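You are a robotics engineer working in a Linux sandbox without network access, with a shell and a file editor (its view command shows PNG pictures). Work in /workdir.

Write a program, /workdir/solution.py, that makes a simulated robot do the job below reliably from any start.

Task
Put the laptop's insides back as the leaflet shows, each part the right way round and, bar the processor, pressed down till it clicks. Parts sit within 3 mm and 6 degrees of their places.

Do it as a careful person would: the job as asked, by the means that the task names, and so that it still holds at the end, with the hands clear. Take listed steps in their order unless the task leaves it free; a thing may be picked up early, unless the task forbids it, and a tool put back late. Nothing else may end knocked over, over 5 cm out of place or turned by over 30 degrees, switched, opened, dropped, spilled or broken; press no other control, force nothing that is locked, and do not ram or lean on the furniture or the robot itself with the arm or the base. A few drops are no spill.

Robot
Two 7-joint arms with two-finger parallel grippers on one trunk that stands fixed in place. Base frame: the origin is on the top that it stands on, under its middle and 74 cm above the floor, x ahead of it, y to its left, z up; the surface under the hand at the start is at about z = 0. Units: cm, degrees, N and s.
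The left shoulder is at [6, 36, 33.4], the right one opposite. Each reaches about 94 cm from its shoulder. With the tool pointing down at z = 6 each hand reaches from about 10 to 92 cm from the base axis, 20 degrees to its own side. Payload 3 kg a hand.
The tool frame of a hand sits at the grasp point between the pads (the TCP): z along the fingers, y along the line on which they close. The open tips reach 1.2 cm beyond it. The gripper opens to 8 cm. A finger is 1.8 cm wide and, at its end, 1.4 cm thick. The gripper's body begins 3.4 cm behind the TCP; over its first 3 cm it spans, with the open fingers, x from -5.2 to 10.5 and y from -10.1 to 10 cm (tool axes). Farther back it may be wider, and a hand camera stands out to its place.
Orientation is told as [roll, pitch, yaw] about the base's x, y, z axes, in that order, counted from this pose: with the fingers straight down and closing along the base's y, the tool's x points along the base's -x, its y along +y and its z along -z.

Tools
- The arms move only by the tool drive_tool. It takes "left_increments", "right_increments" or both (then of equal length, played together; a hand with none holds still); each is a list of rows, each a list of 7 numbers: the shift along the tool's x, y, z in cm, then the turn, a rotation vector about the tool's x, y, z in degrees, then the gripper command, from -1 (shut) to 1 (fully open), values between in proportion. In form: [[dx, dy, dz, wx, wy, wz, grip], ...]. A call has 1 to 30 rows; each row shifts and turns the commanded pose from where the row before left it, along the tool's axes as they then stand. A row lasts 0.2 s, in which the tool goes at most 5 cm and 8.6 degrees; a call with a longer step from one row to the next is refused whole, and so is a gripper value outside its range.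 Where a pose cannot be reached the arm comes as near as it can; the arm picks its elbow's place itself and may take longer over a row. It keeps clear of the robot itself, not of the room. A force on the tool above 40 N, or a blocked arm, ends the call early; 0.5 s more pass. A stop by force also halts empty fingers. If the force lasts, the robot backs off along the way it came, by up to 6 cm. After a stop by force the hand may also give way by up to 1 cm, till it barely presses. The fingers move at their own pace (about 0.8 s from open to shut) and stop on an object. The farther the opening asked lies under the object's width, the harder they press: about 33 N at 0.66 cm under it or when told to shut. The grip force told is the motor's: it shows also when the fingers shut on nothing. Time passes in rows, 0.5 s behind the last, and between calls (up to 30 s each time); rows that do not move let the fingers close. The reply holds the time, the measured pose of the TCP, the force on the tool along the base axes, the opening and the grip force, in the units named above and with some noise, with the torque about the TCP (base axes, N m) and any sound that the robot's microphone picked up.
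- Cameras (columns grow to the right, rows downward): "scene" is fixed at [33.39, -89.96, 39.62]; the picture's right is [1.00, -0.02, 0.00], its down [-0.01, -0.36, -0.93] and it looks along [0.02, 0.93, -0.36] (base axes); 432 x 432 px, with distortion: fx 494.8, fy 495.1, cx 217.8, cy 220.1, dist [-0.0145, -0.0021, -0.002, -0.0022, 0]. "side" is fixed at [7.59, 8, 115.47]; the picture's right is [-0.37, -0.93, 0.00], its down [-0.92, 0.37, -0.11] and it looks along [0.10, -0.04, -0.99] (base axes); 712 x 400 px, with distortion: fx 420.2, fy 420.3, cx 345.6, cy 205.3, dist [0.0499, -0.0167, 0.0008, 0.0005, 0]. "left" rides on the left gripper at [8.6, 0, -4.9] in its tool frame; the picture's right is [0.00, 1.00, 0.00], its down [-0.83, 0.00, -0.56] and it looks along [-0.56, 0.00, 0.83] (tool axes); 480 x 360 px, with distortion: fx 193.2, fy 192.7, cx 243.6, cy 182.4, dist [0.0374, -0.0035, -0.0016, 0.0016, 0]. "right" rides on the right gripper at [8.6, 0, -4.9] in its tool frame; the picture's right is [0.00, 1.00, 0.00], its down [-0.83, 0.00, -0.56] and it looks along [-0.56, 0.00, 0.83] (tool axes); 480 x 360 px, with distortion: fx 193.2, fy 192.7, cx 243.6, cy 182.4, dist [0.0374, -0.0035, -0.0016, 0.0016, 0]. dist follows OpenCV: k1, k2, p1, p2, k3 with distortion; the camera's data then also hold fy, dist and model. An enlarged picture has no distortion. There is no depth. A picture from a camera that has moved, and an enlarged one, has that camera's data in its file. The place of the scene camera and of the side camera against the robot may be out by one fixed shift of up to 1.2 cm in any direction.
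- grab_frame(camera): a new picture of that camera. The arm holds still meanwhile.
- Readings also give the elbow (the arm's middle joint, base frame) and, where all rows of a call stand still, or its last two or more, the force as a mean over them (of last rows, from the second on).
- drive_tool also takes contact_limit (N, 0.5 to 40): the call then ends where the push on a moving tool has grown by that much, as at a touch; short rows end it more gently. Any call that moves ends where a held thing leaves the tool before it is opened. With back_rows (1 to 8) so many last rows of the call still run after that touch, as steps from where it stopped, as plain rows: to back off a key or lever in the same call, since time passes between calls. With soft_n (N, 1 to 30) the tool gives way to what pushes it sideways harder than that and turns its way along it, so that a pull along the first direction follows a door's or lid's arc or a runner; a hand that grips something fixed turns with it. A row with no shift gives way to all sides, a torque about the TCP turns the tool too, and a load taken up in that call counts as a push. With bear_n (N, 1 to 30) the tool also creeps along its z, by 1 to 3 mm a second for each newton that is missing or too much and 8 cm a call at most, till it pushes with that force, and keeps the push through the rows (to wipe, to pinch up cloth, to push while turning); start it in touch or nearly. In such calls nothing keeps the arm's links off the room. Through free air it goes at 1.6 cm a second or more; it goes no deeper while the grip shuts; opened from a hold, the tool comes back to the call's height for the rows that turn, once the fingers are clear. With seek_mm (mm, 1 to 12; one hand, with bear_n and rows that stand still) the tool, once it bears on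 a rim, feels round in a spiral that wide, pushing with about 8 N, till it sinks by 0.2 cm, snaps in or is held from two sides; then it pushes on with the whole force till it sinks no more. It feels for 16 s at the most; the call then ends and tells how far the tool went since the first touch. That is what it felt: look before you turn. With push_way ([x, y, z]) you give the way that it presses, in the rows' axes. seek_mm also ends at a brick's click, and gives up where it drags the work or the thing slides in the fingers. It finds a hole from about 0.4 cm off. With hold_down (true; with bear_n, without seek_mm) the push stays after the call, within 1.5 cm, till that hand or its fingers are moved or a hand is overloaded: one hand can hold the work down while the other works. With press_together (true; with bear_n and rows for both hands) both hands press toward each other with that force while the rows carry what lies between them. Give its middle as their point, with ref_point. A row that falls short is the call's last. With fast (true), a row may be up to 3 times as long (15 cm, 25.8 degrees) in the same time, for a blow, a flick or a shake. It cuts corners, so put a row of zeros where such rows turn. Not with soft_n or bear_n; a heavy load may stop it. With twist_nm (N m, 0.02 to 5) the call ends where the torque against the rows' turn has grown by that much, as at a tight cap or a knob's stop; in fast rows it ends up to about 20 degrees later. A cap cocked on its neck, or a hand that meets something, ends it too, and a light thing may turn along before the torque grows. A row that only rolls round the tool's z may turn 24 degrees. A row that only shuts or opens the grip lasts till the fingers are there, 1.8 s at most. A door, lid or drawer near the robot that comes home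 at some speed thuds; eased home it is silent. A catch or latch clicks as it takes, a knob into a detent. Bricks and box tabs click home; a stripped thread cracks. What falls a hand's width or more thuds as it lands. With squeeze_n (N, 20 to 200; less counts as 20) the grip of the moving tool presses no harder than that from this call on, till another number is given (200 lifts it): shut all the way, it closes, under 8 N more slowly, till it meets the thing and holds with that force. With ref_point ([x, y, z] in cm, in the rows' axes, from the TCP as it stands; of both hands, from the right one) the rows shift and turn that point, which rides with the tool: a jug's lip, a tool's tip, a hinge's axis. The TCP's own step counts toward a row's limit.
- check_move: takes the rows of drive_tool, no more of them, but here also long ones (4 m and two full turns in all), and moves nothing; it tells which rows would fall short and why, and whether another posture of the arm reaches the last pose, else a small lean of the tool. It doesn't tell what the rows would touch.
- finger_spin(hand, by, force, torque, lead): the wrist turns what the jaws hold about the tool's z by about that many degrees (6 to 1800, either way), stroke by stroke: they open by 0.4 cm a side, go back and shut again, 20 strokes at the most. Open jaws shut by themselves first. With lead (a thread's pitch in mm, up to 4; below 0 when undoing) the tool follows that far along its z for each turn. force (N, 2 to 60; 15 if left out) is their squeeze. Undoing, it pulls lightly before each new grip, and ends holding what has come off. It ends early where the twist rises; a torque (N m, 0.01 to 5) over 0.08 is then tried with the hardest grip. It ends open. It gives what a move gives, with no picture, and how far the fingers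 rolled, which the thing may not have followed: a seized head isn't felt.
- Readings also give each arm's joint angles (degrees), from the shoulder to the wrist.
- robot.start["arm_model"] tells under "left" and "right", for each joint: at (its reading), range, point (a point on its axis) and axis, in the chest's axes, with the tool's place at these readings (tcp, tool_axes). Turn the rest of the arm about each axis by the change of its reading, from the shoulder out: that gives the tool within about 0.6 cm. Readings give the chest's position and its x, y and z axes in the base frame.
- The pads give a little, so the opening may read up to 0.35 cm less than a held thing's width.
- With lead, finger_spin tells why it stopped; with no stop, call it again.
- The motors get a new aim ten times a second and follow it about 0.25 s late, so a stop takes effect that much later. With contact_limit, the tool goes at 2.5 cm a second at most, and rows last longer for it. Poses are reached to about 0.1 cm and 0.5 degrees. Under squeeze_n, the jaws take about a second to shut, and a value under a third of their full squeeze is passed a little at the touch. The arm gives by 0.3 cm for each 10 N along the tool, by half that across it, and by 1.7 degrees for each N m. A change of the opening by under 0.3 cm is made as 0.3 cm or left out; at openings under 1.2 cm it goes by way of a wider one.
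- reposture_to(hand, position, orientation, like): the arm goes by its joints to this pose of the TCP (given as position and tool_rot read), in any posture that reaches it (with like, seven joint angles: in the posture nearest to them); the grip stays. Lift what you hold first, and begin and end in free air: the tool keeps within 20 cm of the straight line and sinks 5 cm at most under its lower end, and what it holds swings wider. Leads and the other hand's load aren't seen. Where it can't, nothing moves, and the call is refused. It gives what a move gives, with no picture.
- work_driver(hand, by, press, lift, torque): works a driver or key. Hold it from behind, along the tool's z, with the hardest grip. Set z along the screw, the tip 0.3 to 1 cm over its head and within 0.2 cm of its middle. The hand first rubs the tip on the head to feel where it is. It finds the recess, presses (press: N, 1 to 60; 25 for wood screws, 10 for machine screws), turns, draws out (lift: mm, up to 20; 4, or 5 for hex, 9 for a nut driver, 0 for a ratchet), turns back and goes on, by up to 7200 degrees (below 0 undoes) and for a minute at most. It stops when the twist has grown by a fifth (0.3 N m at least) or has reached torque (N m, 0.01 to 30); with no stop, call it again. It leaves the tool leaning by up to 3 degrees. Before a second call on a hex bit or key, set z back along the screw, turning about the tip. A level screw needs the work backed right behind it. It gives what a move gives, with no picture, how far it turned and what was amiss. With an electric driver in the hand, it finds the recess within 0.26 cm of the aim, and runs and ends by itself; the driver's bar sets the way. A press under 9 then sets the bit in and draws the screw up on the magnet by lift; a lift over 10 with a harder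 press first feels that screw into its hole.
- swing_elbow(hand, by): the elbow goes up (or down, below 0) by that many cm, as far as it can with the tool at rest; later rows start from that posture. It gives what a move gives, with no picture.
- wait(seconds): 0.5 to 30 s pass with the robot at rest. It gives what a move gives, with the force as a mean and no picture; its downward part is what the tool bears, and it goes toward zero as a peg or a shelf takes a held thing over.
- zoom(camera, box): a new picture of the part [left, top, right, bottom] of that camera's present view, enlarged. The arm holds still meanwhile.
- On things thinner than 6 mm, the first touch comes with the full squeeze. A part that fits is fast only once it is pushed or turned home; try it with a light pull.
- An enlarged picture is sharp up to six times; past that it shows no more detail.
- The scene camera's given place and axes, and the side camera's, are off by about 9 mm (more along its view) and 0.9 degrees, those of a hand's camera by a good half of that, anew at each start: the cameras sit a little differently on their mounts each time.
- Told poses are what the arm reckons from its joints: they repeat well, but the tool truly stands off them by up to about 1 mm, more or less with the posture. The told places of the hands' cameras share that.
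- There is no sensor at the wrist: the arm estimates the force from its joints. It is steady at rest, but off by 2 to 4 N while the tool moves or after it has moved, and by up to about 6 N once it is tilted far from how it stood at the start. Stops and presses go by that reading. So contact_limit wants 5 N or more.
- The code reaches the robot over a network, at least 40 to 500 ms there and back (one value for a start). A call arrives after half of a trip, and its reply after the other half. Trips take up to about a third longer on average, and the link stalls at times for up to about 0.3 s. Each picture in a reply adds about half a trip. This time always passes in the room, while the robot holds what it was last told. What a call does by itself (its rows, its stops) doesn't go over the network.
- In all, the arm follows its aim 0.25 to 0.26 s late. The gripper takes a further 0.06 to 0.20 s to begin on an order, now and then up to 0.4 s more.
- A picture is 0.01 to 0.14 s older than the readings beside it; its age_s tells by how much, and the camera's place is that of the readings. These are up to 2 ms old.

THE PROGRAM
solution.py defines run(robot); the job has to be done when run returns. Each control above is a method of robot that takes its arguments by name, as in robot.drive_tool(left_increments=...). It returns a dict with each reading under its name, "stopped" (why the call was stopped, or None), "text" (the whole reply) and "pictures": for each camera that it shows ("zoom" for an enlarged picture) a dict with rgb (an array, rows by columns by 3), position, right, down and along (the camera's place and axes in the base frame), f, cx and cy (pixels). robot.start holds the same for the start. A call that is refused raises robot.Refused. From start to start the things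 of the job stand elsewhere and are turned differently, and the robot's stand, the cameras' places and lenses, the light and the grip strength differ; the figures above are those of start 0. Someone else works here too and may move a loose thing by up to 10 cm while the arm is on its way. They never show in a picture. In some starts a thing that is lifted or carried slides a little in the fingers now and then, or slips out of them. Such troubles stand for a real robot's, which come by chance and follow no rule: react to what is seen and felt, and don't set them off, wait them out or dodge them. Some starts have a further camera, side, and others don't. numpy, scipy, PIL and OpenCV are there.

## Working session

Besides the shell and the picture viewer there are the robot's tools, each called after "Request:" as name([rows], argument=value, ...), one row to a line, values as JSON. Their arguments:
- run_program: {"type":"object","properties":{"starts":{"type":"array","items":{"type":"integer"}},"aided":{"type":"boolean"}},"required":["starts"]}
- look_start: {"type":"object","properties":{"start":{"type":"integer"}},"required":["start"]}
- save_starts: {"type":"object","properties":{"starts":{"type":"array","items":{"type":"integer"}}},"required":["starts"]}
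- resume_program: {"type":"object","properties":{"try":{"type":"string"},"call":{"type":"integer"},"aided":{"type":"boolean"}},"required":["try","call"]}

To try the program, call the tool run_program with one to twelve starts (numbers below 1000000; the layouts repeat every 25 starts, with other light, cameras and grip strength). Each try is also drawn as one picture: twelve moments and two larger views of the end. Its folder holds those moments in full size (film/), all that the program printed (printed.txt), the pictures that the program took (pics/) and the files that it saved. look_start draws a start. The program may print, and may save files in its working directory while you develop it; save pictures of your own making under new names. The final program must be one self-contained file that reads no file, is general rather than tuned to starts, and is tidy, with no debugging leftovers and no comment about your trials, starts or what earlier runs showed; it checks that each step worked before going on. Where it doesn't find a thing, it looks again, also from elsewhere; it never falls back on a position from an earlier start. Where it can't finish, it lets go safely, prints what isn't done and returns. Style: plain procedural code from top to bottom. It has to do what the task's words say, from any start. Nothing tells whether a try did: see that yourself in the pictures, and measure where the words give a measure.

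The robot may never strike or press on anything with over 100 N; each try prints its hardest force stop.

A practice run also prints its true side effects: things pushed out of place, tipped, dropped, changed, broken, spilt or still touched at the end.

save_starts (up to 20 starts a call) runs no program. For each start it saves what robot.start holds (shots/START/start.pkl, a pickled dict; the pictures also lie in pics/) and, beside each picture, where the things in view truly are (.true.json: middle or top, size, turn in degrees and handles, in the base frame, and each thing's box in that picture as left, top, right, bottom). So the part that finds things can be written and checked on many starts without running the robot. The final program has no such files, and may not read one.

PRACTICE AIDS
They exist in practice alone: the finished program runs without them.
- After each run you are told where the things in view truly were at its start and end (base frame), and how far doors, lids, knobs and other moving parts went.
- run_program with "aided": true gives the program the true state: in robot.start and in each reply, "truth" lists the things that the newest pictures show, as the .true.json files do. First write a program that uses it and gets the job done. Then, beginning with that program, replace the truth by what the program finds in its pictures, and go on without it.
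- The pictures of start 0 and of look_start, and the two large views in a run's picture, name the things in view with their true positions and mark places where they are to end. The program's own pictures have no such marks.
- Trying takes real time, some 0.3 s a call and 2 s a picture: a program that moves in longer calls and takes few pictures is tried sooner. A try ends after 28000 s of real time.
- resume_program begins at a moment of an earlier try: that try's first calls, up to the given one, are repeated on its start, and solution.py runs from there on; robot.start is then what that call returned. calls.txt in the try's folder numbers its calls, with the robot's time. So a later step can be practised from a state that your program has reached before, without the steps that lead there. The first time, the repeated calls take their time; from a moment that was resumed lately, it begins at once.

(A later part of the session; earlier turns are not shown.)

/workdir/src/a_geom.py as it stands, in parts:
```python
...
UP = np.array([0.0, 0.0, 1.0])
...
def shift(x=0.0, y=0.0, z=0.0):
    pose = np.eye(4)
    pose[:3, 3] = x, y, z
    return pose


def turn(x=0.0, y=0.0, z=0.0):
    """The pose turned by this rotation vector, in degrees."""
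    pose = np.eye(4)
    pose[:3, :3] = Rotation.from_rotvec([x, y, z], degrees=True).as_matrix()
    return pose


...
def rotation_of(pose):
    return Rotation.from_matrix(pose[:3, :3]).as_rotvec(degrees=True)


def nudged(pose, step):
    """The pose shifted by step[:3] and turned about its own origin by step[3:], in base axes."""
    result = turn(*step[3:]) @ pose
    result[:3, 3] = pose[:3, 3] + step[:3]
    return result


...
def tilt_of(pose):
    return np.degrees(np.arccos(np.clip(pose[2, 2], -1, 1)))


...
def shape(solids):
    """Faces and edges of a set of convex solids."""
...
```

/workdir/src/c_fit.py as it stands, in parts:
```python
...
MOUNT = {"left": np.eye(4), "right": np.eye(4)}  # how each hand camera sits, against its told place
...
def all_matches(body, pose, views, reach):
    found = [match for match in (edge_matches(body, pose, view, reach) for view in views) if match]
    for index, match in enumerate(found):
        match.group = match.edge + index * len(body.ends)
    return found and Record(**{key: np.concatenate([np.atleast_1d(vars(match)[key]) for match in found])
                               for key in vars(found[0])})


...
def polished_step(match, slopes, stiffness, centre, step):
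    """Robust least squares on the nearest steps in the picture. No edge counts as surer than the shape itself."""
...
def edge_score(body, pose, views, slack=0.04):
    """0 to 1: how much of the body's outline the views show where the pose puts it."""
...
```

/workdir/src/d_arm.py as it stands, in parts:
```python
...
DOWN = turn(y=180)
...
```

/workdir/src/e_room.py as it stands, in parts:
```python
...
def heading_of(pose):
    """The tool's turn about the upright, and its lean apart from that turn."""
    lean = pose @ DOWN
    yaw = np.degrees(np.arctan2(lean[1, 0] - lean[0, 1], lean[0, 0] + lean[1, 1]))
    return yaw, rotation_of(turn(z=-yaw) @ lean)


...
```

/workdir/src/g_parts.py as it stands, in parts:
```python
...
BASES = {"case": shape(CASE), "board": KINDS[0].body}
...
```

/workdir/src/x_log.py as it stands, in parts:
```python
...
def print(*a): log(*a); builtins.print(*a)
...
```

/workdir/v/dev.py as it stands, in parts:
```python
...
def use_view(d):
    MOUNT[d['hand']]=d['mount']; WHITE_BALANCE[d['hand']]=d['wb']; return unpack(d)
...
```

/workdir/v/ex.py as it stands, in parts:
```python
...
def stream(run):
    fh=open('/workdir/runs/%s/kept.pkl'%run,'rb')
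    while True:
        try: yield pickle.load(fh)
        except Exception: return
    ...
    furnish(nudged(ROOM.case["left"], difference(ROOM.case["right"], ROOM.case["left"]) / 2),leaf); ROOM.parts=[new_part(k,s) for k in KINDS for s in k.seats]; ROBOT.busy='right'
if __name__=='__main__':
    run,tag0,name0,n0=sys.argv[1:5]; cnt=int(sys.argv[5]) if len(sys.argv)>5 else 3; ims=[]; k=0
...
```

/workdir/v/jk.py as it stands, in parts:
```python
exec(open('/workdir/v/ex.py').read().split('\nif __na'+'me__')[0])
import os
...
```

View /tmp/b.png

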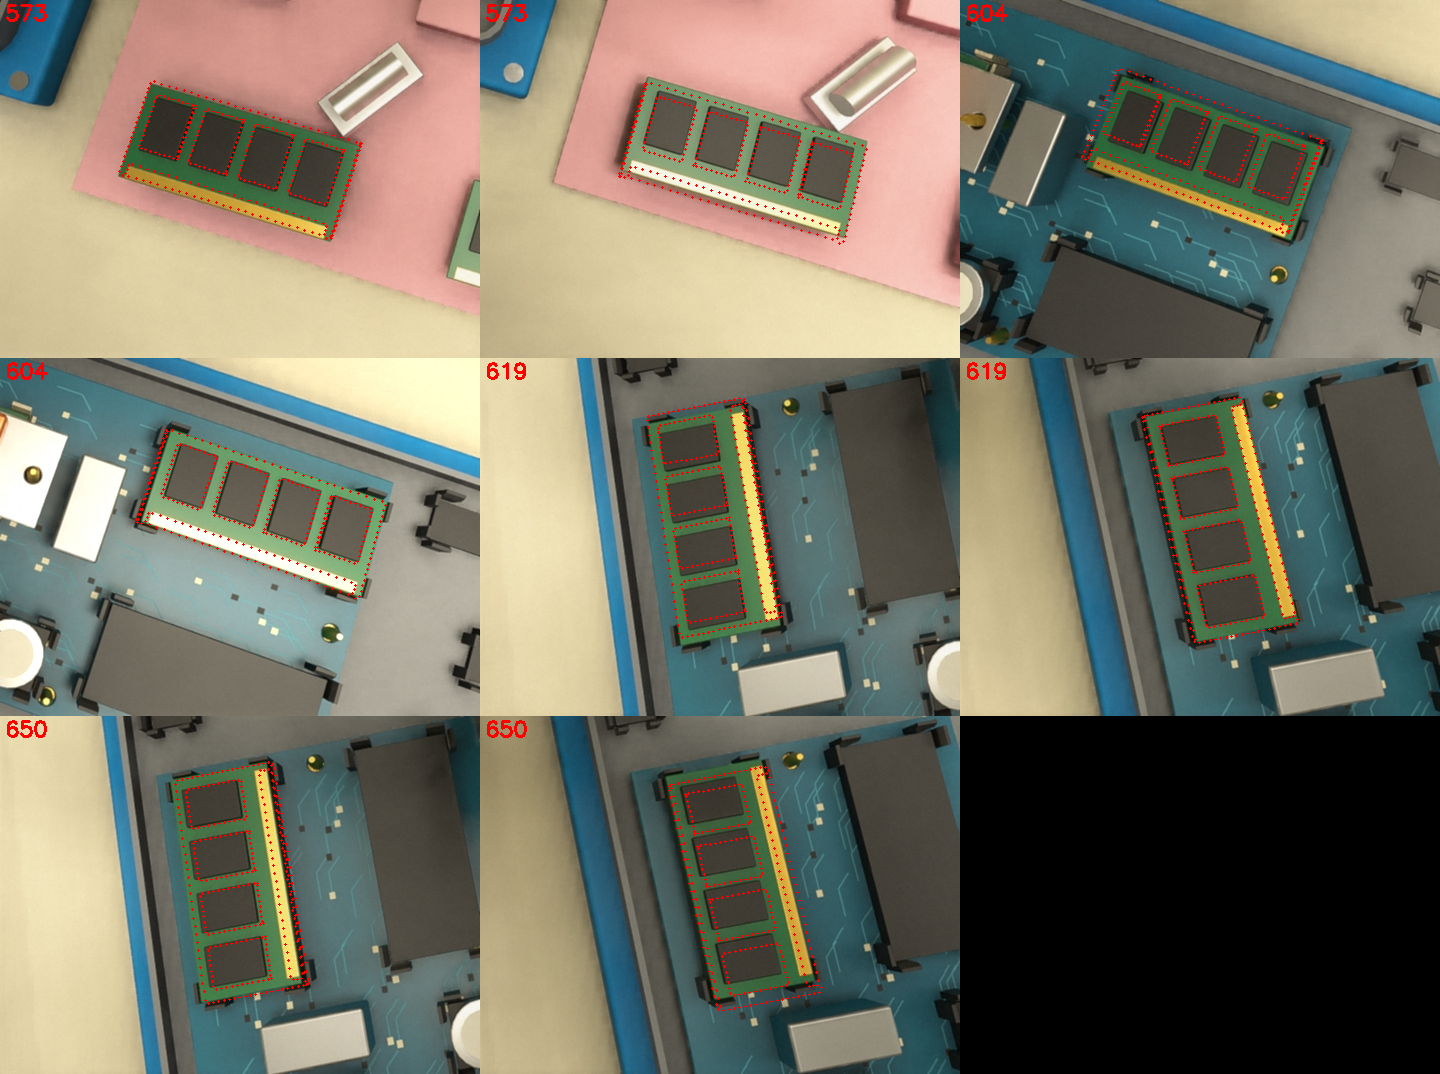

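View /tmp/a.png

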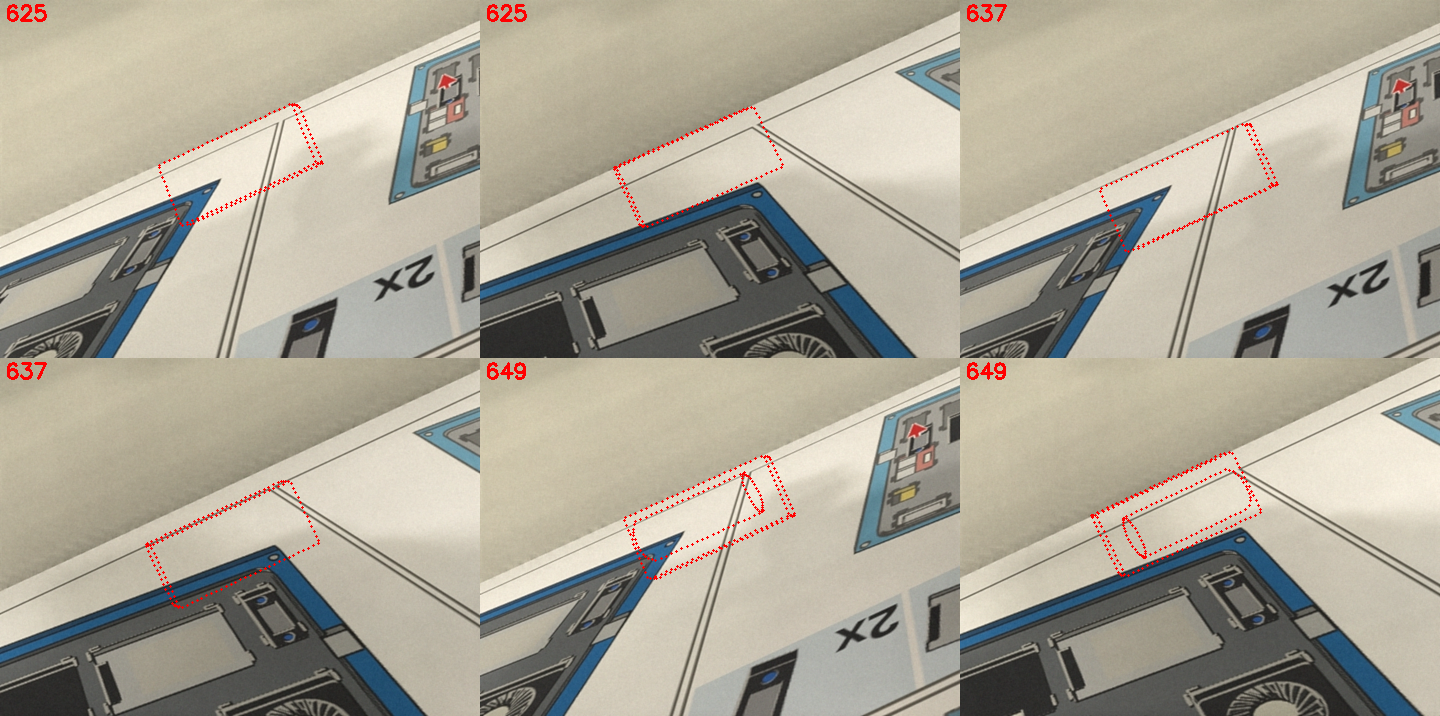

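```bash
cd /workdir; export OMP_NUM_THREADS=1 OPENBLAS_NUM_THREADS=1; head -32 runs/037_start413/log.txt | cut -c1-170; grep -h "^calib" runs/037_*/log.txt | cut -c1-150; cat > /tmp/c1.py <<'E'
exec(open('/workdir/v/ex.py').read().split('\nif __na'+'me__')[0])
for run in sorted(glob.glob('runs/03[5-7]_*')):
    run=run.split('/')[1]
    for tag,name,n,pose,views in stream(run):
        if tag=='case':
            vs=[use_view(d) for d in views]; m=MOUNT[name]
            print(run,name[0],len(vs),'%.2f %.2f'%(edge_score(BASES['case'],pose,vs),edge_score(BASES['case'],pose,vs,0.1)),m[:3,3],rotation_of(m),'z %.2f tilt %.2f'%(pose[2,3],tilt_of(pose)), np.array([edge_score(BASES['case'],pose,vs[i:i+2]) for i in range(0,len(vs),2)]))
        if tag=='leaflet': break
E
python3 /tmp/c1.py
```

```text
calib [29 33s] right [ 36.37 -16.02   0.  ] yaw -89 tilt 0 [0.87 0.91 1.  ]
calib [55 72s] left [ 36.44 -16.04  -0.  ] yaw -90 tilt 0 [0.75 0.78 0.86]
leaflet [63 92s] [-0.78 18.36] yaw 87 0.581076625899393
   recognise [119 161s] 18 views cpu 20 
      main board [44.   27.61  0.99] yaw 15 tilt 1 
      processor [ 14.79 -24.77   0.09] yaw 72 tilt 4 
      cooling fan [48.62  5.    0.98] yaw 80 tilt 7 
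      heat sink [ 18.96 -15.95   1.21] yaw 2 tilt 1 
      coin cell [ 26.13 -57.5    0.33] yaw 10 tilt 1 
      radio card [ 31.1  -45.25   0.97] yaw -88 tilt 1 
      memory stick [ 24.21 -40.09   0.97] yaw -89 tilt 1 
      memory stick [ 24.37 -50.23   1.  ] yaw -89 tilt 0 
      lid hinge [ 45.06 -42.28   1.39] yaw 127 tilt 2 
      lid hinge [ 27.63 -43.17   0.86] yaw 148 tilt 3 
      port board [ 36.87 -53.8    0.63] yaw -108 tilt 8 
      power jack [26.97 22.92  0.99] yaw -132 tilt 82 
      speaker [ 36.89 -39.22   0.75] yaw 91 tilt 3 
      speaker [ 38.52 -42.79   1.37] yaw 90 tilt 2 
      flat battery [ 56.51 -49.2    0.46] yaw -167 tilt 1 
      hard drive [20.52 16.23  0.55] yaw 75 tilt 5
   recognise [127 194s] 2 views cpu 0 [ 15.36 -24.5   -0.02] yaw 75 tilt 1
  examine [127 194s] processor right True [ 15.36 -24.49   0.19] yaw 75 tilt 0 ev 0.54 
MAIN BOARD [127 194s]
  examine [135 210s] main board left True [44.01 27.63  1.07] yaw 15 tilt 0 ev 0.47 
  plan [135 210s] main board left SEAT w 2.97 [-0.44  1.23  1.31] pitch 0 depth 1.01 drop 0.00 spread 0.9 cost 1.0
   hold [144 226s] w 2.93 [-0.   -0.04  0.  ] [0.43 0.58 0.1 ] 0.53
   hold [147 231s] w 2.93 [0.01 0.04 0.05] [ 0.26 -0.29 -0.  ] 0.37
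   seat [-0.01  0.03 -0.    0.01 -0.   -0.05]
   release [152 239s] [ 0.01 -0.04  0.16  0.13  0.14  0.19] [-2.3, -0.5, 0.4]
  examine [160 248s] main board left True [ 41.19 -17.58   2.54] yaw -90 tilt 0 ev 0.53 [ 0.   -0.05  0.16  0.33 -0.23  0.06]
   touch [160 248s] right [ 42.42 -17.08   4.05] yaw -0 tilt 0
   touched [166 263s] [-0.   -0.09  0.24] [1.2, -0.6, 1.0]
calib [29 22s] right [36.33 -1.01  0.  ] yaw -90 tilt 0 [0.77 0.8  0.85]
calib [55 52s] left [36.37 -0.91 -0.  ] yaw -90 tilt 0 [0.79 0.85 0.9 ]
calib [29 31s] right [36.44 -6.01  0.  ] yaw -90 tilt 0 [1.15 1.21 1.22]
calib [55 69s] left [36.37 -6.04 -0.  ] yaw -90 tilt 0 [1.08 1.03 0.97]
calib [29 29s] right [ 36.49 -15.99   0.  ] yaw -90 tilt 0 [1.06 1.04 1.06]
calib [55 66s] left [ 36.41 -16.03  -0.  ] yaw -90 tilt 0 [1.09 1.1  1.14]
calib [29 33s] right [ 36.37 -16.02   0.  ] yaw -89 tilt 0 [0.87 0.91 1.  ]
calib [55 72s] left [ 36.44 -16.04  -0.  ] yaw -90 tilt 0 [0.75 0.78 0.86]
calib [29 25s] right [ 36.41 -15.98   0.  ] yaw -90 tilt 0 [0.93 0.93 0.95]
calib [52 53s] left [ 36.47 -15.95  -0.  ] yaw -90 tilt 0 [0.78 0.84 0.9 ]
calib [29 19s] right [36.37  4.06  0.  ] yaw -90 tilt 0 [0.99 1.05 1.12]
calib [55 47s] left [36.47  3.94 -0.  ] yaw -90 tilt 0 [0.99 1.07 1.14]
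calib [29 29s] right [36.44 -6.01  0.  ] yaw -90 tilt 0 [0.94 0.95 0.94]
calib [55 66s] left [36.44 -6.03 -0.  ] yaw -90 tilt 0 [0.9  0.87 0.83]
calib [29 25s] right [36.33  4.01  0.  ] yaw -90 tilt 0 [1.17 1.27 1.34]
calib [55 60s] left [36.32  3.97 -0.  ] yaw -90 tilt 0 [1.01 1.08 1.15]
calib [29 29s] right [ 36.34 -15.98   0.  ] yaw -90 tilt 0 [1.13 1.11 1.1 ]
calib [55 62s] left [ 36.33 -16.04  -0.  ] yaw -90 tilt 0 [1.08 1.06 1.05]
calib [29 23s] right [36.39 -5.95  0.  ] yaw -90 tilt 0 [1.1  1.1  1.12]
calib [55 50s] left [36.29 -5.93 -0.  ] yaw -90 tilt 0 [0.95 0.9  0.86]
035_start301 r 12 0.64 0.71 [-0.09 -0.24 -0.14] [0.26 0.29 0.16] z 0.00 tilt 0.03 [0.66 0.58 0.64 0.59 0.7  0.68]
035_start301 l 12 0.58 0.67 [-0.12  0.2   0.17] [ 0.57  0.29 -0.55] z -0.00 tilt 0.10 [0.62 0.57 0.63 0.54 0.59 0.55]
035_start303 r 12 0.63 0.70 [-0.36 -0.23  0.44] [0.64 0.09 0.02] z 0.00 tilt 0.12 [0.63 0.62 0.64 0.63 0.65 0.62]
035_start303 l 12 0.61 0.70 [ 0.4  -0.17 -1.38] [-0.03  0.59  0.48] z -0.00 tilt 0.14 [0.61 0.61 0.62 0.61 0.61 0.62]
035_start305 r 12 0.61 0.71 [ 0.33  0.02 -0.17] [-0.28  0.19 -0.48] z 0.00 tilt 0.03 [0.52 0.51 0.63 0.66 0.68 0.67]
035_start305 l 12 0.64 0.71 [-0.4  0.3  0.2] [-0.23  0.42 -0.17] z -0.00 tilt 0.12 [0.62 0.58 0.66 0.69 0.66 0.67]
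035_start308 r 12 0.56 0.66 [-0.57 -0.45 -0.74] [0.48 0.01 0.5 ] z 0.00 tilt 0.10 [0.58 0.54 0.59 0.55 0.57 0.55]
035_start308 l 12 0.63 0.70 [ 0.07 -0.47  0.86] [-0.08  0.42 -0.56] z -0.00 tilt 0.07 [0.62 0.65 0.55 0.67 0.67 0.64]
035_start309 r 12 0.59 0.67 [0.35 0.33 0.11] [ 0.22  0.   -0.08] z 0.00 tilt 0.16 [0.57 0.5  0.59 0.6  0.62 0.64]
035_start309 l 12 0.60 0.67 [0.21 0.38 0.54] [0.38 0.05 0.55] z -0.00 tilt 0.15 [0.56 0.52 0.62 0.65 0.64 0.62]
035_start310 r 12 0.58 0.67 [0.16 0.27 0.4 ] [-0.36  0.09  0.35] z 0.00 tilt 0.05 [0.59 0.5  0.6  0.57 0.6  0.6 ]
035_start310 l 12 0.55 0.65 [0.19 0.35 1.06] [-0.56 -0.27  0.2 ] z -0.00 tilt 0.08 [0.59 0.4  0.57 0.58 0.6  0.57]
035_start315 r 12 0.59 0.69 [-0.58 -0.06 -0.14] [-0.12  0.11  0.03] z 0.00 tilt 0.06 [0.54 0.51 0.57 0.62 0.64 0.65]
035_start315 l 12 0.63 0.70 [ 0.4  -0.09  1.03] [-0.23 -0.09  0.26] z -0.00 tilt 0.08 [0.65 0.55 0.6  0.6  0.69 0.66]
035_start319 r 12 0.51 0.63 [ 0.09 -0.09  0.14] [-0.37  0.86 -0.81] z 0.00 tilt 0.23 [0.55 0.44 0.51 0.54 0.56 0.5 ]
035_start319 l 12 0.51 0.62 [-0.29 -0.11  0.62] [ 0.19  0.14 -0.04] z -0.00 tilt 0.01 [0.52 0.5  0.53 0.48 0.53 0.48]
035_start320 r 12 0.59 0.70 [ 0.29 -0.26  1.26] [-0.37 -0.4   0.23] z 0.00 tilt 0.15 [0.55 0.6  0.64 0.6  0.65 0.5 ]
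035_start320 l 12 0.58 0.68 [0.15 0.28 0.72] [ 0.06 -0.07 -0.06] z -0.00 tilt 0.14 [0.49 0.57 0.62 0.66 0.54 0.6 ]
035_start322 r 12 0.64 0.70 [-0.25 -0.08 -0.75] [-0.05  0.51  0.37] z 0.00 tilt 0.08 [0.68 0.61 0.64 0.65 0.65 0.64]
035_start322 l 12 0.64 0.70 [ 0.44  0.   -1.08] [-0.36 -0.42 -0.18] z -0.00 tilt 0.07 [0.65 0.59 0.67 0.66 0.63 0.63]
036_start301 r 12 0.65 0.71 [-0.08 -0.23 -0.13] [0.27 0.27 0.17] z 0.00 tilt 0.01 [0.68 0.59 0.64 0.66 0.66 0.67]
036_start301 l 12 0.59 0.68 [-0.11  0.19  0.19] [ 0.56  0.27 -0.4 ] z -0.00 tilt 0.09 [0.59 0.52 0.63 0.58 0.61 0.61]
036_start303 r 12 0.61 0.69 [-0.34 -0.23  0.44] [0.67 0.02 0.14] z 0.00 tilt 0.15 [0.6  0.58 0.57 0.58 0.65 0.66]
036_start303 l 12 0.62 0.69 [ 0.39 -0.16 -1.38] [-0.02  0.61  0.47] z -0.00 tilt 0.13 [0.64 0.59 0.6  0.62 0.65 0.63]
036_start305 r 12 0.63 0.71 [ 0.32  0.03 -0.18] [-0.28  0.18 -0.37] z 0.00 tilt 0.04 [0.64 0.49 0.68 0.63 0.67 0.66]
036_start305 l 12 0.65 0.71 [-0.38  0.33  0.21] [-0.17  0.33  0.07] z -0.00 tilt 0.11 [0.65 0.6  0.67 0.69 0.66 0.66]
036_start310 r 12 0.55 0.66 [0.17 0.29 0.41] [-0.3   0.06  0.26] z 0.00 tilt 0.05 [0.55 0.42 0.58 0.57 0.57 0.61]
036_start310 l 12 0.56 0.65 [0.19 0.37 1.05] [-0.53 -0.25  0.14] z -0.00 tilt 0.06 [0.59 0.48 0.56 0.57 0.61 0.57]
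036_start315 r 12 0.59 0.69 [-0.59 -0.07 -0.14] [-0.15  0.13  0.02] z 0.00 tilt 0.10 [0.57 0.51 0.56 0.57 0.65 0.66]
036_start315 l 12 0.64 0.71 [ 0.42 -0.11  1.01] [-0.29 -0.1   0.07] z -0.00 tilt 0.03 [0.58 0.61 0.65 0.68 0.68 0.64]
036_start319 r 12 0.55 0.65 [ 0.11 -0.11  0.15] [-0.4   0.79 -0.75] z 0.00 tilt 0.20 [0.57 0.5  0.56 0.58 0.58 0.53]
036_start319 l 12 0.54 0.63 [-0.29 -0.11  0.61] [0.18 0.09 0.03] z -0.00 tilt 0.04 [0.55 0.48 0.55 0.57 0.58 0.49]
036_start320 r 12 0.62 0.71 [ 0.31 -0.26  1.27] [-0.37 -0.48  0.39] z 0.00 tilt 0.13 [0.64 0.59 0.58 0.62 0.65 0.63]
036_start320 l 12 0.60 0.68 [0.09 0.31 0.73] [ 0.15  0.08 -0.17] z -0.00 tilt 0.19 [0.63 0.57 0.63 0.54 0.6  0.59]
036_start402 r 12 0.65 0.71 [0.11 0.22 0.64] [0.4  0.1  0.53] z 0.00 tilt 0.03 [0.65 0.62 0.63 0.67 0.64 0.67]
036_start402 l 12 0.60 0.70 [ 0.42 -0.14  0.33] [-0.1  -0.45  0.56] z -0.00 tilt 0.18 [0.64 0.6  0.54 0.57 0.61 0.65]
036_start417 r 12 0.56 0.65 [0.28 0.17 0.48] [-0.21 -0.11  0.83] z -0.00 tilt 0.14 [0.56 0.56 0.54 0.59 0.56 0.57]
036_start417 l 12 0.68 0.73 [ 0.46 -0.08 -0.78] [ 0.48  0.18 -0.02] z -0.00 tilt 0.21 [0.72 0.63 0.66 0.67 0.72 0.66]
036_start423 r 12 0.45 0.62 [-0.77 -0.39 -0.58] [ 0.46  0.26 -0.2 ] z 0.00 tilt 0.34 [0.44 0.55 0.43 0.47 0.55 0.29]
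036_start423 l 10 0.64 0.71 [-0.2   0.37 -0.95] [-0.03  0.22 -0.64] z -0.00 tilt 0.06 [0.66 0.5  0.7  0.66 0.69]
037_start401 r 12 0.54 0.67 [-0.14 -0.11 -0.44] [-0.37 -0.3   0.48] z 0.00 tilt 0.11 [0.52 0.46 0.57 0.61 0.51 0.59]
037_start401 l 12 0.63 0.69 [ 0.04 -0.18 -0.59] [-0.41  0.43 -0.3 ] z -0.00 tilt 0.20 [0.65 0.59 0.63 0.6  0.66 0.65]
037_start405 r 12 0.52 0.63 [ 0.3  -0.05 -0.67] [-0.57  0.06 -0.12] z 0.00 tilt 0.11 [0.48 0.46 0.52 0.55 0.57 0.54]
037_start405 l 12 0.62 0.70 [-0.18 -0.02 -1.02] [-0.29  0.   -0.41] z -0.00 tilt 0.15 [0.61 0.55 0.66 0.66 0.62 0.62]
037_start411 r 12 0.65 0.72 [-0.15 -0.01 -0.46] [0.01 0.17 0.79] z 0.00 tilt 0.16 [0.66 0.62 0.64 0.63 0.68 0.65]
037_start411 l 12 0.61 0.68 [-0.27  0.23  0.56] [ 0.38 -0.38  0.68] z -0.00 tilt 0.18 [0.64 0.53 0.64 0.62 0.63 0.62]
037_start413 r 12 0.56 0.67 [ 0.25 -0.43  0.38] [ 0.27  0.98 -0.27] z 0.00 tilt 0.27 [0.56 0.57 0.61 0.56 0.51 0.53]
037_start413 l 12 0.63 0.70 [ 0.09 -0.51  0.59] [ 0.37  0.44 -0.22] z -0.00 tilt 0.04 [0.67 0.59 0.62 0.59 0.66 0.65]
037_start414 r 12 0.63 0.72 [-0.21 -0.16 -1.  ] [ 0.06 -0.33 -0.26] z 0.00 tilt 0.08 [0.64 0.58 0.67 0.68 0.62 0.61]
037_start414 l 10 0.64 0.70 [-0.09 -0.75 -0.24] [ 0.16 -0.49 -0.47] z -0.00 tilt 0.17 [0.65 0.62 0.65 0.63 0.63]
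037_start415 r 12 0.65 0.73 [ 0.04 -0.41  0.07] [ 0.06  0.07 -0.11] z 0.00 tilt 0.10 [0.68 0.57 0.63 0.65 0.72 0.68]
037_start415 l 12 0.54 0.63 [-0.15 -0.25  0.68] [ 0.33 -0.27 -0.12] z -0.00 tilt 0.08 [0.56 0.54 0.45 0.53 0.57 0.56]
037_start418 r 12 0.62 0.70 [-0.18 -0.06 -0.53] [-0.31  0.21  0.4 ] z 0.00 tilt 0.06 [0.64 0.54 0.64 0.61 0.63 0.65]
037_start418 l 12 0.66 0.71 [-0.19  0.25 -0.03] [-0.49  0.34 -0.19] z -0.00 tilt 0.03 [0.68 0.6  0.66 0.65 0.69 0.66]
037_start419 r 12 0.61 0.70 [-0.02 -0.4  -0.28] [-0.33  0.33 -0.09] z 0.00 tilt 0.14 [0.64 0.6  0.63 0.62 0.61 0.57]
037_start419 l 12 0.58 0.68 [0.04 0.62 0.31] [ 0.05 -0.06 -0.12] z -0.00 tilt 0.21 [0.67 0.54 0.57 0.47 0.63 0.6 ]
037_start420 r 12 0.65 0.72 [ 0.09  0.39 -0.57] [-0.12  0.76 -0.25] z 0.00 tilt 0.09 [0.71 0.64 0.62 0.66 0.66 0.63]
037_start420 l 12 0.60 0.67 [0.64 0.82 1.35] [-0.2  -0.13 -0.08] z -0.00 tilt 0.04 [0.62 0.54 0.61 0.64 0.61 0.6 ]
037_start421 r 12 0.56 0.68 [-0.17 -0.42  0.06] [-0.4   0.13 -0.19] z 0.00 tilt 0.21 [0.6  0.57 0.63 0.6  0.44 0.5 ]
037_start421 l 12 0.53 0.67 [-0.14  0.1   0.07] [0.35 0.26 0.15] z -0.00 tilt 0.17 [0.54 0.47 0.62 0.58 0.53 0.44]
```

```bash
cd /workdir; export OMP_NUM_THREADS=1 OPENBLAS_NUM_THREADS=1; cat > /tmp/c2.py <<'E'
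exec(open('/workdir/v/ex.py').read().split('\nif __na'+'me__')[0])
def polish(hand,pose,views,sig,reaches,level=True):
    body=BASES['case']; stiffness = np.diag(1 / np.square(sig))
    for reach in reaches:
        match = all_matches(body, pose, views, reach)
        centre = np.r_[0, 0, -pose[2, 3], np.degrees(np.cross(pose[:3,2],UP))*level, np.zeros(6)]
        step = polished_step(match, np.c_[match.by_pose, match.by_mount], stiffness, centre, np.zeros(12))
        pose = nudged(pose, step[:6])
        MOUNT[hand] = MOUNT[hand] @ shift(*step[6:9]) @ turn(*step[9:])
    return pose
def show(t,hand,pose,vs):
    m=MOUNT[hand]; print('  ',t,'%.3f %.3f'%(edge_score(BASES['case'],pose,vs),edge_score(BASES['case'],pose,vs,0.1)),m[:3,3],rotation_of(m),pose[:2,3],'yaw %.2f tilt %.2f'%(heading_of(pose@DOWN)[0],tilt_of(pose)))
if __name__=='__main__':
  for run,hand in (('037_start413','right'),('036_start423','right'),('037_start421','left'),('037_start405','right'),('037_start415','left')):
    for tag,name,n,pose,views in stream(run):
        if tag=='case' and name==hand: break
    vs=[use_view(d) for d in views]; m0=MOUNT[hand].copy(); print(run,hand); show('as run',hand,pose,vs)
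    p=polish(hand,pose,vs,[1,1,.005,2,2,2,1,1,1,2,2,2],(0.3,0.2,0.15,0.12)*4); show('more',hand,p,vs)
    MOUNT[hand]=m0; p=polish(hand,pose,vs,[1,1,.005,.02,.02,2,1,1,1,2,2,2],(0.3,0.2,0.15,0.12)*4); show('level',hand,p,vs)
    MOUNT[hand]=m0; p=shift(*pose[:3,3])@turn(z=-90); p=polish(hand,p,vs,[1,1,.005,.002,.002,.002,1,1,1,2,2,2],(0.7,0.5,0.3,0.2,0.15,0.12)*3); show('fixed',hand,p,vs)
    p=polish(hand,p,vs,[1,1,.005,2,2,2,1,1,1,2,2,2],(0.3,0.2,0.15,0.12)*4); show('freed',hand,p,vs)
E
time python3 /tmp/c2.py
```

```text
037_start413 right
   as run 0.557 0.665 [ 0.25 -0.43  0.38] [ 0.27  0.98 -0.27] [ 36.37 -16.02] yaw -88.88 tilt 0.27
   more 0.558 0.665 [ 0.25 -0.43  0.38] [ 0.27  0.99 -0.26] [ 36.37 -16.03] yaw -88.89 tilt 0.26
   level 0.529 0.658 [ 0.19 -0.45  0.38] [ 0.22  1.11 -0.2 ] [ 36.37 -16.04] yaw -88.90 tilt 0.01
   fixed 0.473 0.634 [ 0.29 -0.44  0.37] [0.23 0.75 0.82] [ 36.39 -16.04] yaw -90.00 tilt 0.00
   freed 0.558 0.665 [ 0.25 -0.43  0.38] [ 0.27  0.99 -0.26] [ 36.37 -16.03] yaw -88.89 tilt 0.26
036_start423 right
   as run 0.452 0.615 [-0.77 -0.39 -0.58] [ 0.46  0.26 -0.2 ] [ 36.41 -16.12] yaw -89.39 tilt 0.34
   more 0.453 0.615 [-0.77 -0.39 -0.58] [ 0.47  0.26 -0.17] [ 36.4  -16.12] yaw -89.41 tilt 0.34
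   level 0.439 0.615 [-0.74 -0.46 -0.6 ] [ 0.3   0.18 -0.1 ] [ 36.39 -16.11] yaw -89.51 tilt 0.00
   fixed 0.440 0.609 [-0.73 -0.46 -0.6 ] [0.31 0.1  0.39] [ 36.39 -16.1 ] yaw -90.00 tilt 0.00
   freed 0.453 0.615 [-0.77 -0.39 -0.58] [ 0.47  0.26 -0.18] [ 36.4  -16.12] yaw -89.41 tilt 0.34
037_start421 left
   as run 0.528 0.673 [-0.14  0.1   0.07] [0.35 0.26 0.15] [36.29 -5.93] yaw -90.18 tilt 0.17
   more 0.529 0.674 [-0.14  0.1   0.07] [0.35 0.26 0.16] [36.29 -5.93] yaw -90.19 tilt 0.17
   level 0.522 0.669 [-0.11  0.05  0.06] [0.25 0.21 0.07] [36.3  -5.91] yaw -90.11 tilt 0.01
   fixed 0.520 0.668 [-0.11  0.05  0.06] [ 0.24  0.23 -0.04] [36.29 -5.91] yaw -90.00 tilt 0.00
   freed 0.528 0.674 [-0.14  0.1   0.07] [0.35 0.26 0.16] [36.29 -5.93] yaw -90.19 tilt 0.17
037_start405 right
   as run 0.520 0.635 [ 0.3  -0.05 -0.67] [-0.57  0.06 -0.12] [36.44 -6.01] yaw -89.94 tilt 0.11
   more 0.520 0.636 [ 0.3  -0.05 -0.68] [-0.56  0.06 -0.11] [36.44 -6.01] yaw -89.96 tilt 0.11
   level 0.516 0.633 [ 0.3  -0.02 -0.68] [-0.51  0.06 -0.17] [36.44 -6.  ] yaw -89.90 tilt 0.00
   fixed 0.516 0.634 [ 0.31 -0.02 -0.68] [-0.51  0.03 -0.08] [36.45 -6.  ] yaw -90.00 tilt 0.00
   freed 0.520 0.635 [ 0.3  -0.05 -0.68] [-0.56  0.06 -0.11] [36.44 -6.01] yaw -89.96 tilt 0.11
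037_start415 left
   as run 0.535 0.634 [-0.15 -0.25  0.68] [ 0.33 -0.27 -0.12] [36.47  3.94] yaw -90.17 tilt 0.08
   more 0.534 0.633 [-0.15 -0.25  0.68] [ 0.34 -0.27 -0.11] [36.47  3.94] yaw -90.18 tilt 0.08
   level 0.533 0.632 [-0.14 -0.25  0.68] [ 0.34 -0.29 -0.12] [36.48  3.95] yaw -90.18 tilt 0.00
   fixed 0.532 0.633 [-0.15 -0.25  0.68] [ 0.33 -0.24 -0.28] [36.48  3.94] yaw -90.00 tilt 0.00
   freed 0.535 0.635 [-0.15 -0.25  0.68] [ 0.34 -0.27 -0.11] [36.48  3.94] yaw -90.18 tilt 0.07
real	1m50.193s
user	1m44.720s
sys	0m4.773s
```

```bash
cd /workdir; sed -n '/^HEAT SINK/,/^COIN/p' runs/036_start305/log.txt | grep -E "plan|examine" | cut -c1-170; echo; sed -n '/^HEAT SINK/,$p' runs/037_start405/log.txt | grep -E "plan|examine" | tail -14 | cut -c1-170; grep -h "examine.*heat sink.*True" runs/03[5-7]*/log.txt | awk '{print $(NF-2)}' | sort -n | uniq -c | head -5; python3 v/ex.py 037_start405 hold sink 2160 2; cp /tmp/a.png /tmp/b.png;  python3 v/ex.py 037_start405 examine sink 2150 2; python3 - <<'E'
import cv2,numpy as np
a=cv2.imread('/tmp/a.png'); b=cv2.imread('/tmp/b.png'); print(a.shape,b.shape)
M=np.zeros((a.shape[0],a.shape[1]+480,3),np.uint8); M[:,:a.shape[1]]=a; M[:358,-480:]=b[:358,:480]; M[358:716,-480:]=b[:358,480:960]; cv2.imwrite('/tmp/a.png',M)
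E
```

```text
  examine [216 322s] heat sink left True [20.06  5.07  1.34] yaw -69 tilt 89 ev 0.49 
  plan [216 322s] heat sink right ASIDE [19.96 -2.08  1.56] yaw -90 tilt 42 w 4.59 [-8.88  0.5  -0.93] pitch 24 depth 1.07 drop 0.00 spread 0.9 cost 5.4
  examine [250 390s] heat sink right True [18.81  2.    1.38] yaw -87 tilt 90 ev 0.47 
  plan [250 390s] heat sink right ASIDE [19.93 -4.08  1.5 ] yaw -90 tilt 90 w 4.59 [-8.88  0.5  -0.93] pitch 0 depth 1.10 drop 0.00 spread 0.9 cost 1.2
  examine [280 447s] heat sink right True [19.43  0.09  1.47] yaw -88 tilt 109 ev 0.45 
  plan [280 447s] heat sink right ASIDE [19.93 -4.08  1.5 ] yaw -90 tilt 90 w 4.59 [-8.88  0.5  -0.93] pitch 0 depth 1.10 drop 0.00 spread 0.9 cost 1.5
  examine [310 503s] heat sink right True [19.98  0.06  1.39] yaw -86 tilt 90 ev 0.48 
  plan [310 503s] heat sink right ASIDE [19.93 -4.08  1.5 ] yaw -90 tilt 90 w 4.59 [-8.88  0.5  -0.93] pitch 0 depth 1.10 drop 0.00 spread 0.9 cost 1.8
  examine [340 551s] heat sink right True [19.96  0.02  1.38] yaw -86 tilt 90 ev 0.48 
  plan [340 551s] heat sink left ASIDE [41.97 34.02  1.7 ] yaw 180 tilt 90 w 4.59 [-8.88  0.5  -0.93] pitch 0 depth 1.10 drop 0.00 spread 0.9 cost 2.2
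  examine [373 618s] heat sink left True [46.09 33.99  1.54] yaw -175 tilt 90 ev 0.47 
  plan [373 618s] heat sink left ASIDE [39.97 33.98  1.7 ] yaw 180 tilt 21 w 4.59 [-8.88  0.5  -0.42] pitch -24 depth 0.85 drop 0.00 spread 0.9 cost 3.0
  examine [403 667s] heat sink left True [43.89 35.19  1.53] yaw -176 tilt 90 ev 0.45 
  plan [403 667s] heat sink left ASIDE [39.97 33.98  1.7 ] yaw 180 tilt 21 w 4.59 [-8.88  0.5  -0.42] pitch -24 depth 0.85 drop 0.00 spread 0.9 cost 4.0
  examine [433 718s] heat sink left True [43.84 35.37  1.53] yaw -174 tilt 89 ev 0.46 
  plan [433 718s] heat sink left ASIDE [13.12 -4.87  1.56] yaw -135 tilt 31 w 4.59 [-8.88  0.5  -0.42] pitch 35 depth 0.60 drop 0.00 spread 0.9 cost 4.1
  examine [464 782s] heat sink right True [16.24 -2.88  0.8 ] yaw -143 tilt 7 ev 0.61 
  plan [464 782s] heat sink right SEAT w 1.44 [-8.88 -0.22  0.4 ] pitch 0 depth 0.37 drop 0.00 spread 0.9 cost 0.7
  examine [489 816s] heat sink right True [42.89  1.24  2.64] yaw -91 tilt 1 ev 0.59 [ 0.01 -0.11  0.34 -0.72 -0.31 -1.17]

  plan [2375 5397s] heat sink left ASIDE [41.97 34.04  1.7 ] yaw 180 tilt 90 w 4.59 [-8.88  0.5  -0.93] pitch 0 depth 1.10 drop 0.00 spread 0.9 cost 2.2
  examine [2411 5478s] heat sink left True [46.12 34.08  1.47] yaw -175 tilt 89 ev 0.42 
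  plan [2411 5478s] heat sink left ASIDE [39.97 34.    1.7 ] yaw 180 tilt 21 w 4.59 [-8.88  0.5  -0.42] pitch -24 depth 0.85 drop 0.00 spread 0.9 cost 3.0
  examine [2441 5534s] heat sink left True [44.17 38.48  1.18] yaw -8 tilt 180 ev 0.47 
  plan [2441 5534s] heat sink left ASIDE [39.1  31.17  1.79] yaw -135 tilt 111 w 4.59 [-8.88 -0.22 -1.25] pitch -24 depth 1.10 drop 0.00 spread 0.9 cost 3.0
  examine [2471 5589s] heat sink left True [42.33 33.82  1.53] yaw -130 tilt 92 ev 0.37 
  plan [2471 5589s] heat sink left ASIDE [39.97 34.01  1.76] yaw 180 tilt 33 w 4.59 [-8.88  0.5  -0.42] pitch -12 depth 0.60 drop 0.00 spread 0.9 cost 3.3
  examine [2504 5655s] heat sink left True [43.8  35.35  1.54] yaw -176 tilt 91 ev 0.44 
  plan [2504 5655s] heat sink left ASIDE [39.97 34.    1.7 ] yaw 180 tilt 21 w 4.59 [-8.88  0.5  -0.42] pitch -24 depth 0.85 drop 0.00 spread 0.9 cost 4.3
  examine [2535 5713s] heat sink left True [43.79 34.97  1.52] yaw -175 tilt 89 ev 0.44 
  plan [2535 5713s] heat sink left ASIDE [13.12 -4.85  1.56] yaw -135 tilt 31 w 4.59 [-8.88  0.5  -0.42] pitch 35 depth 0.60 drop 0.00 spread 0.9 cost 4.7
    if examine(part):
    q=p.pose; r=f(p); keep('examine',p.name,p.pose if r else q,LAST[-2:])
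  File "solution.py", line 1709, in examine
      1 -2.25
      1 -2.19
      1 -2.02
      1 -1.93
      1 -1.91
(716, 960, 3) (358, 1440, 3)
```

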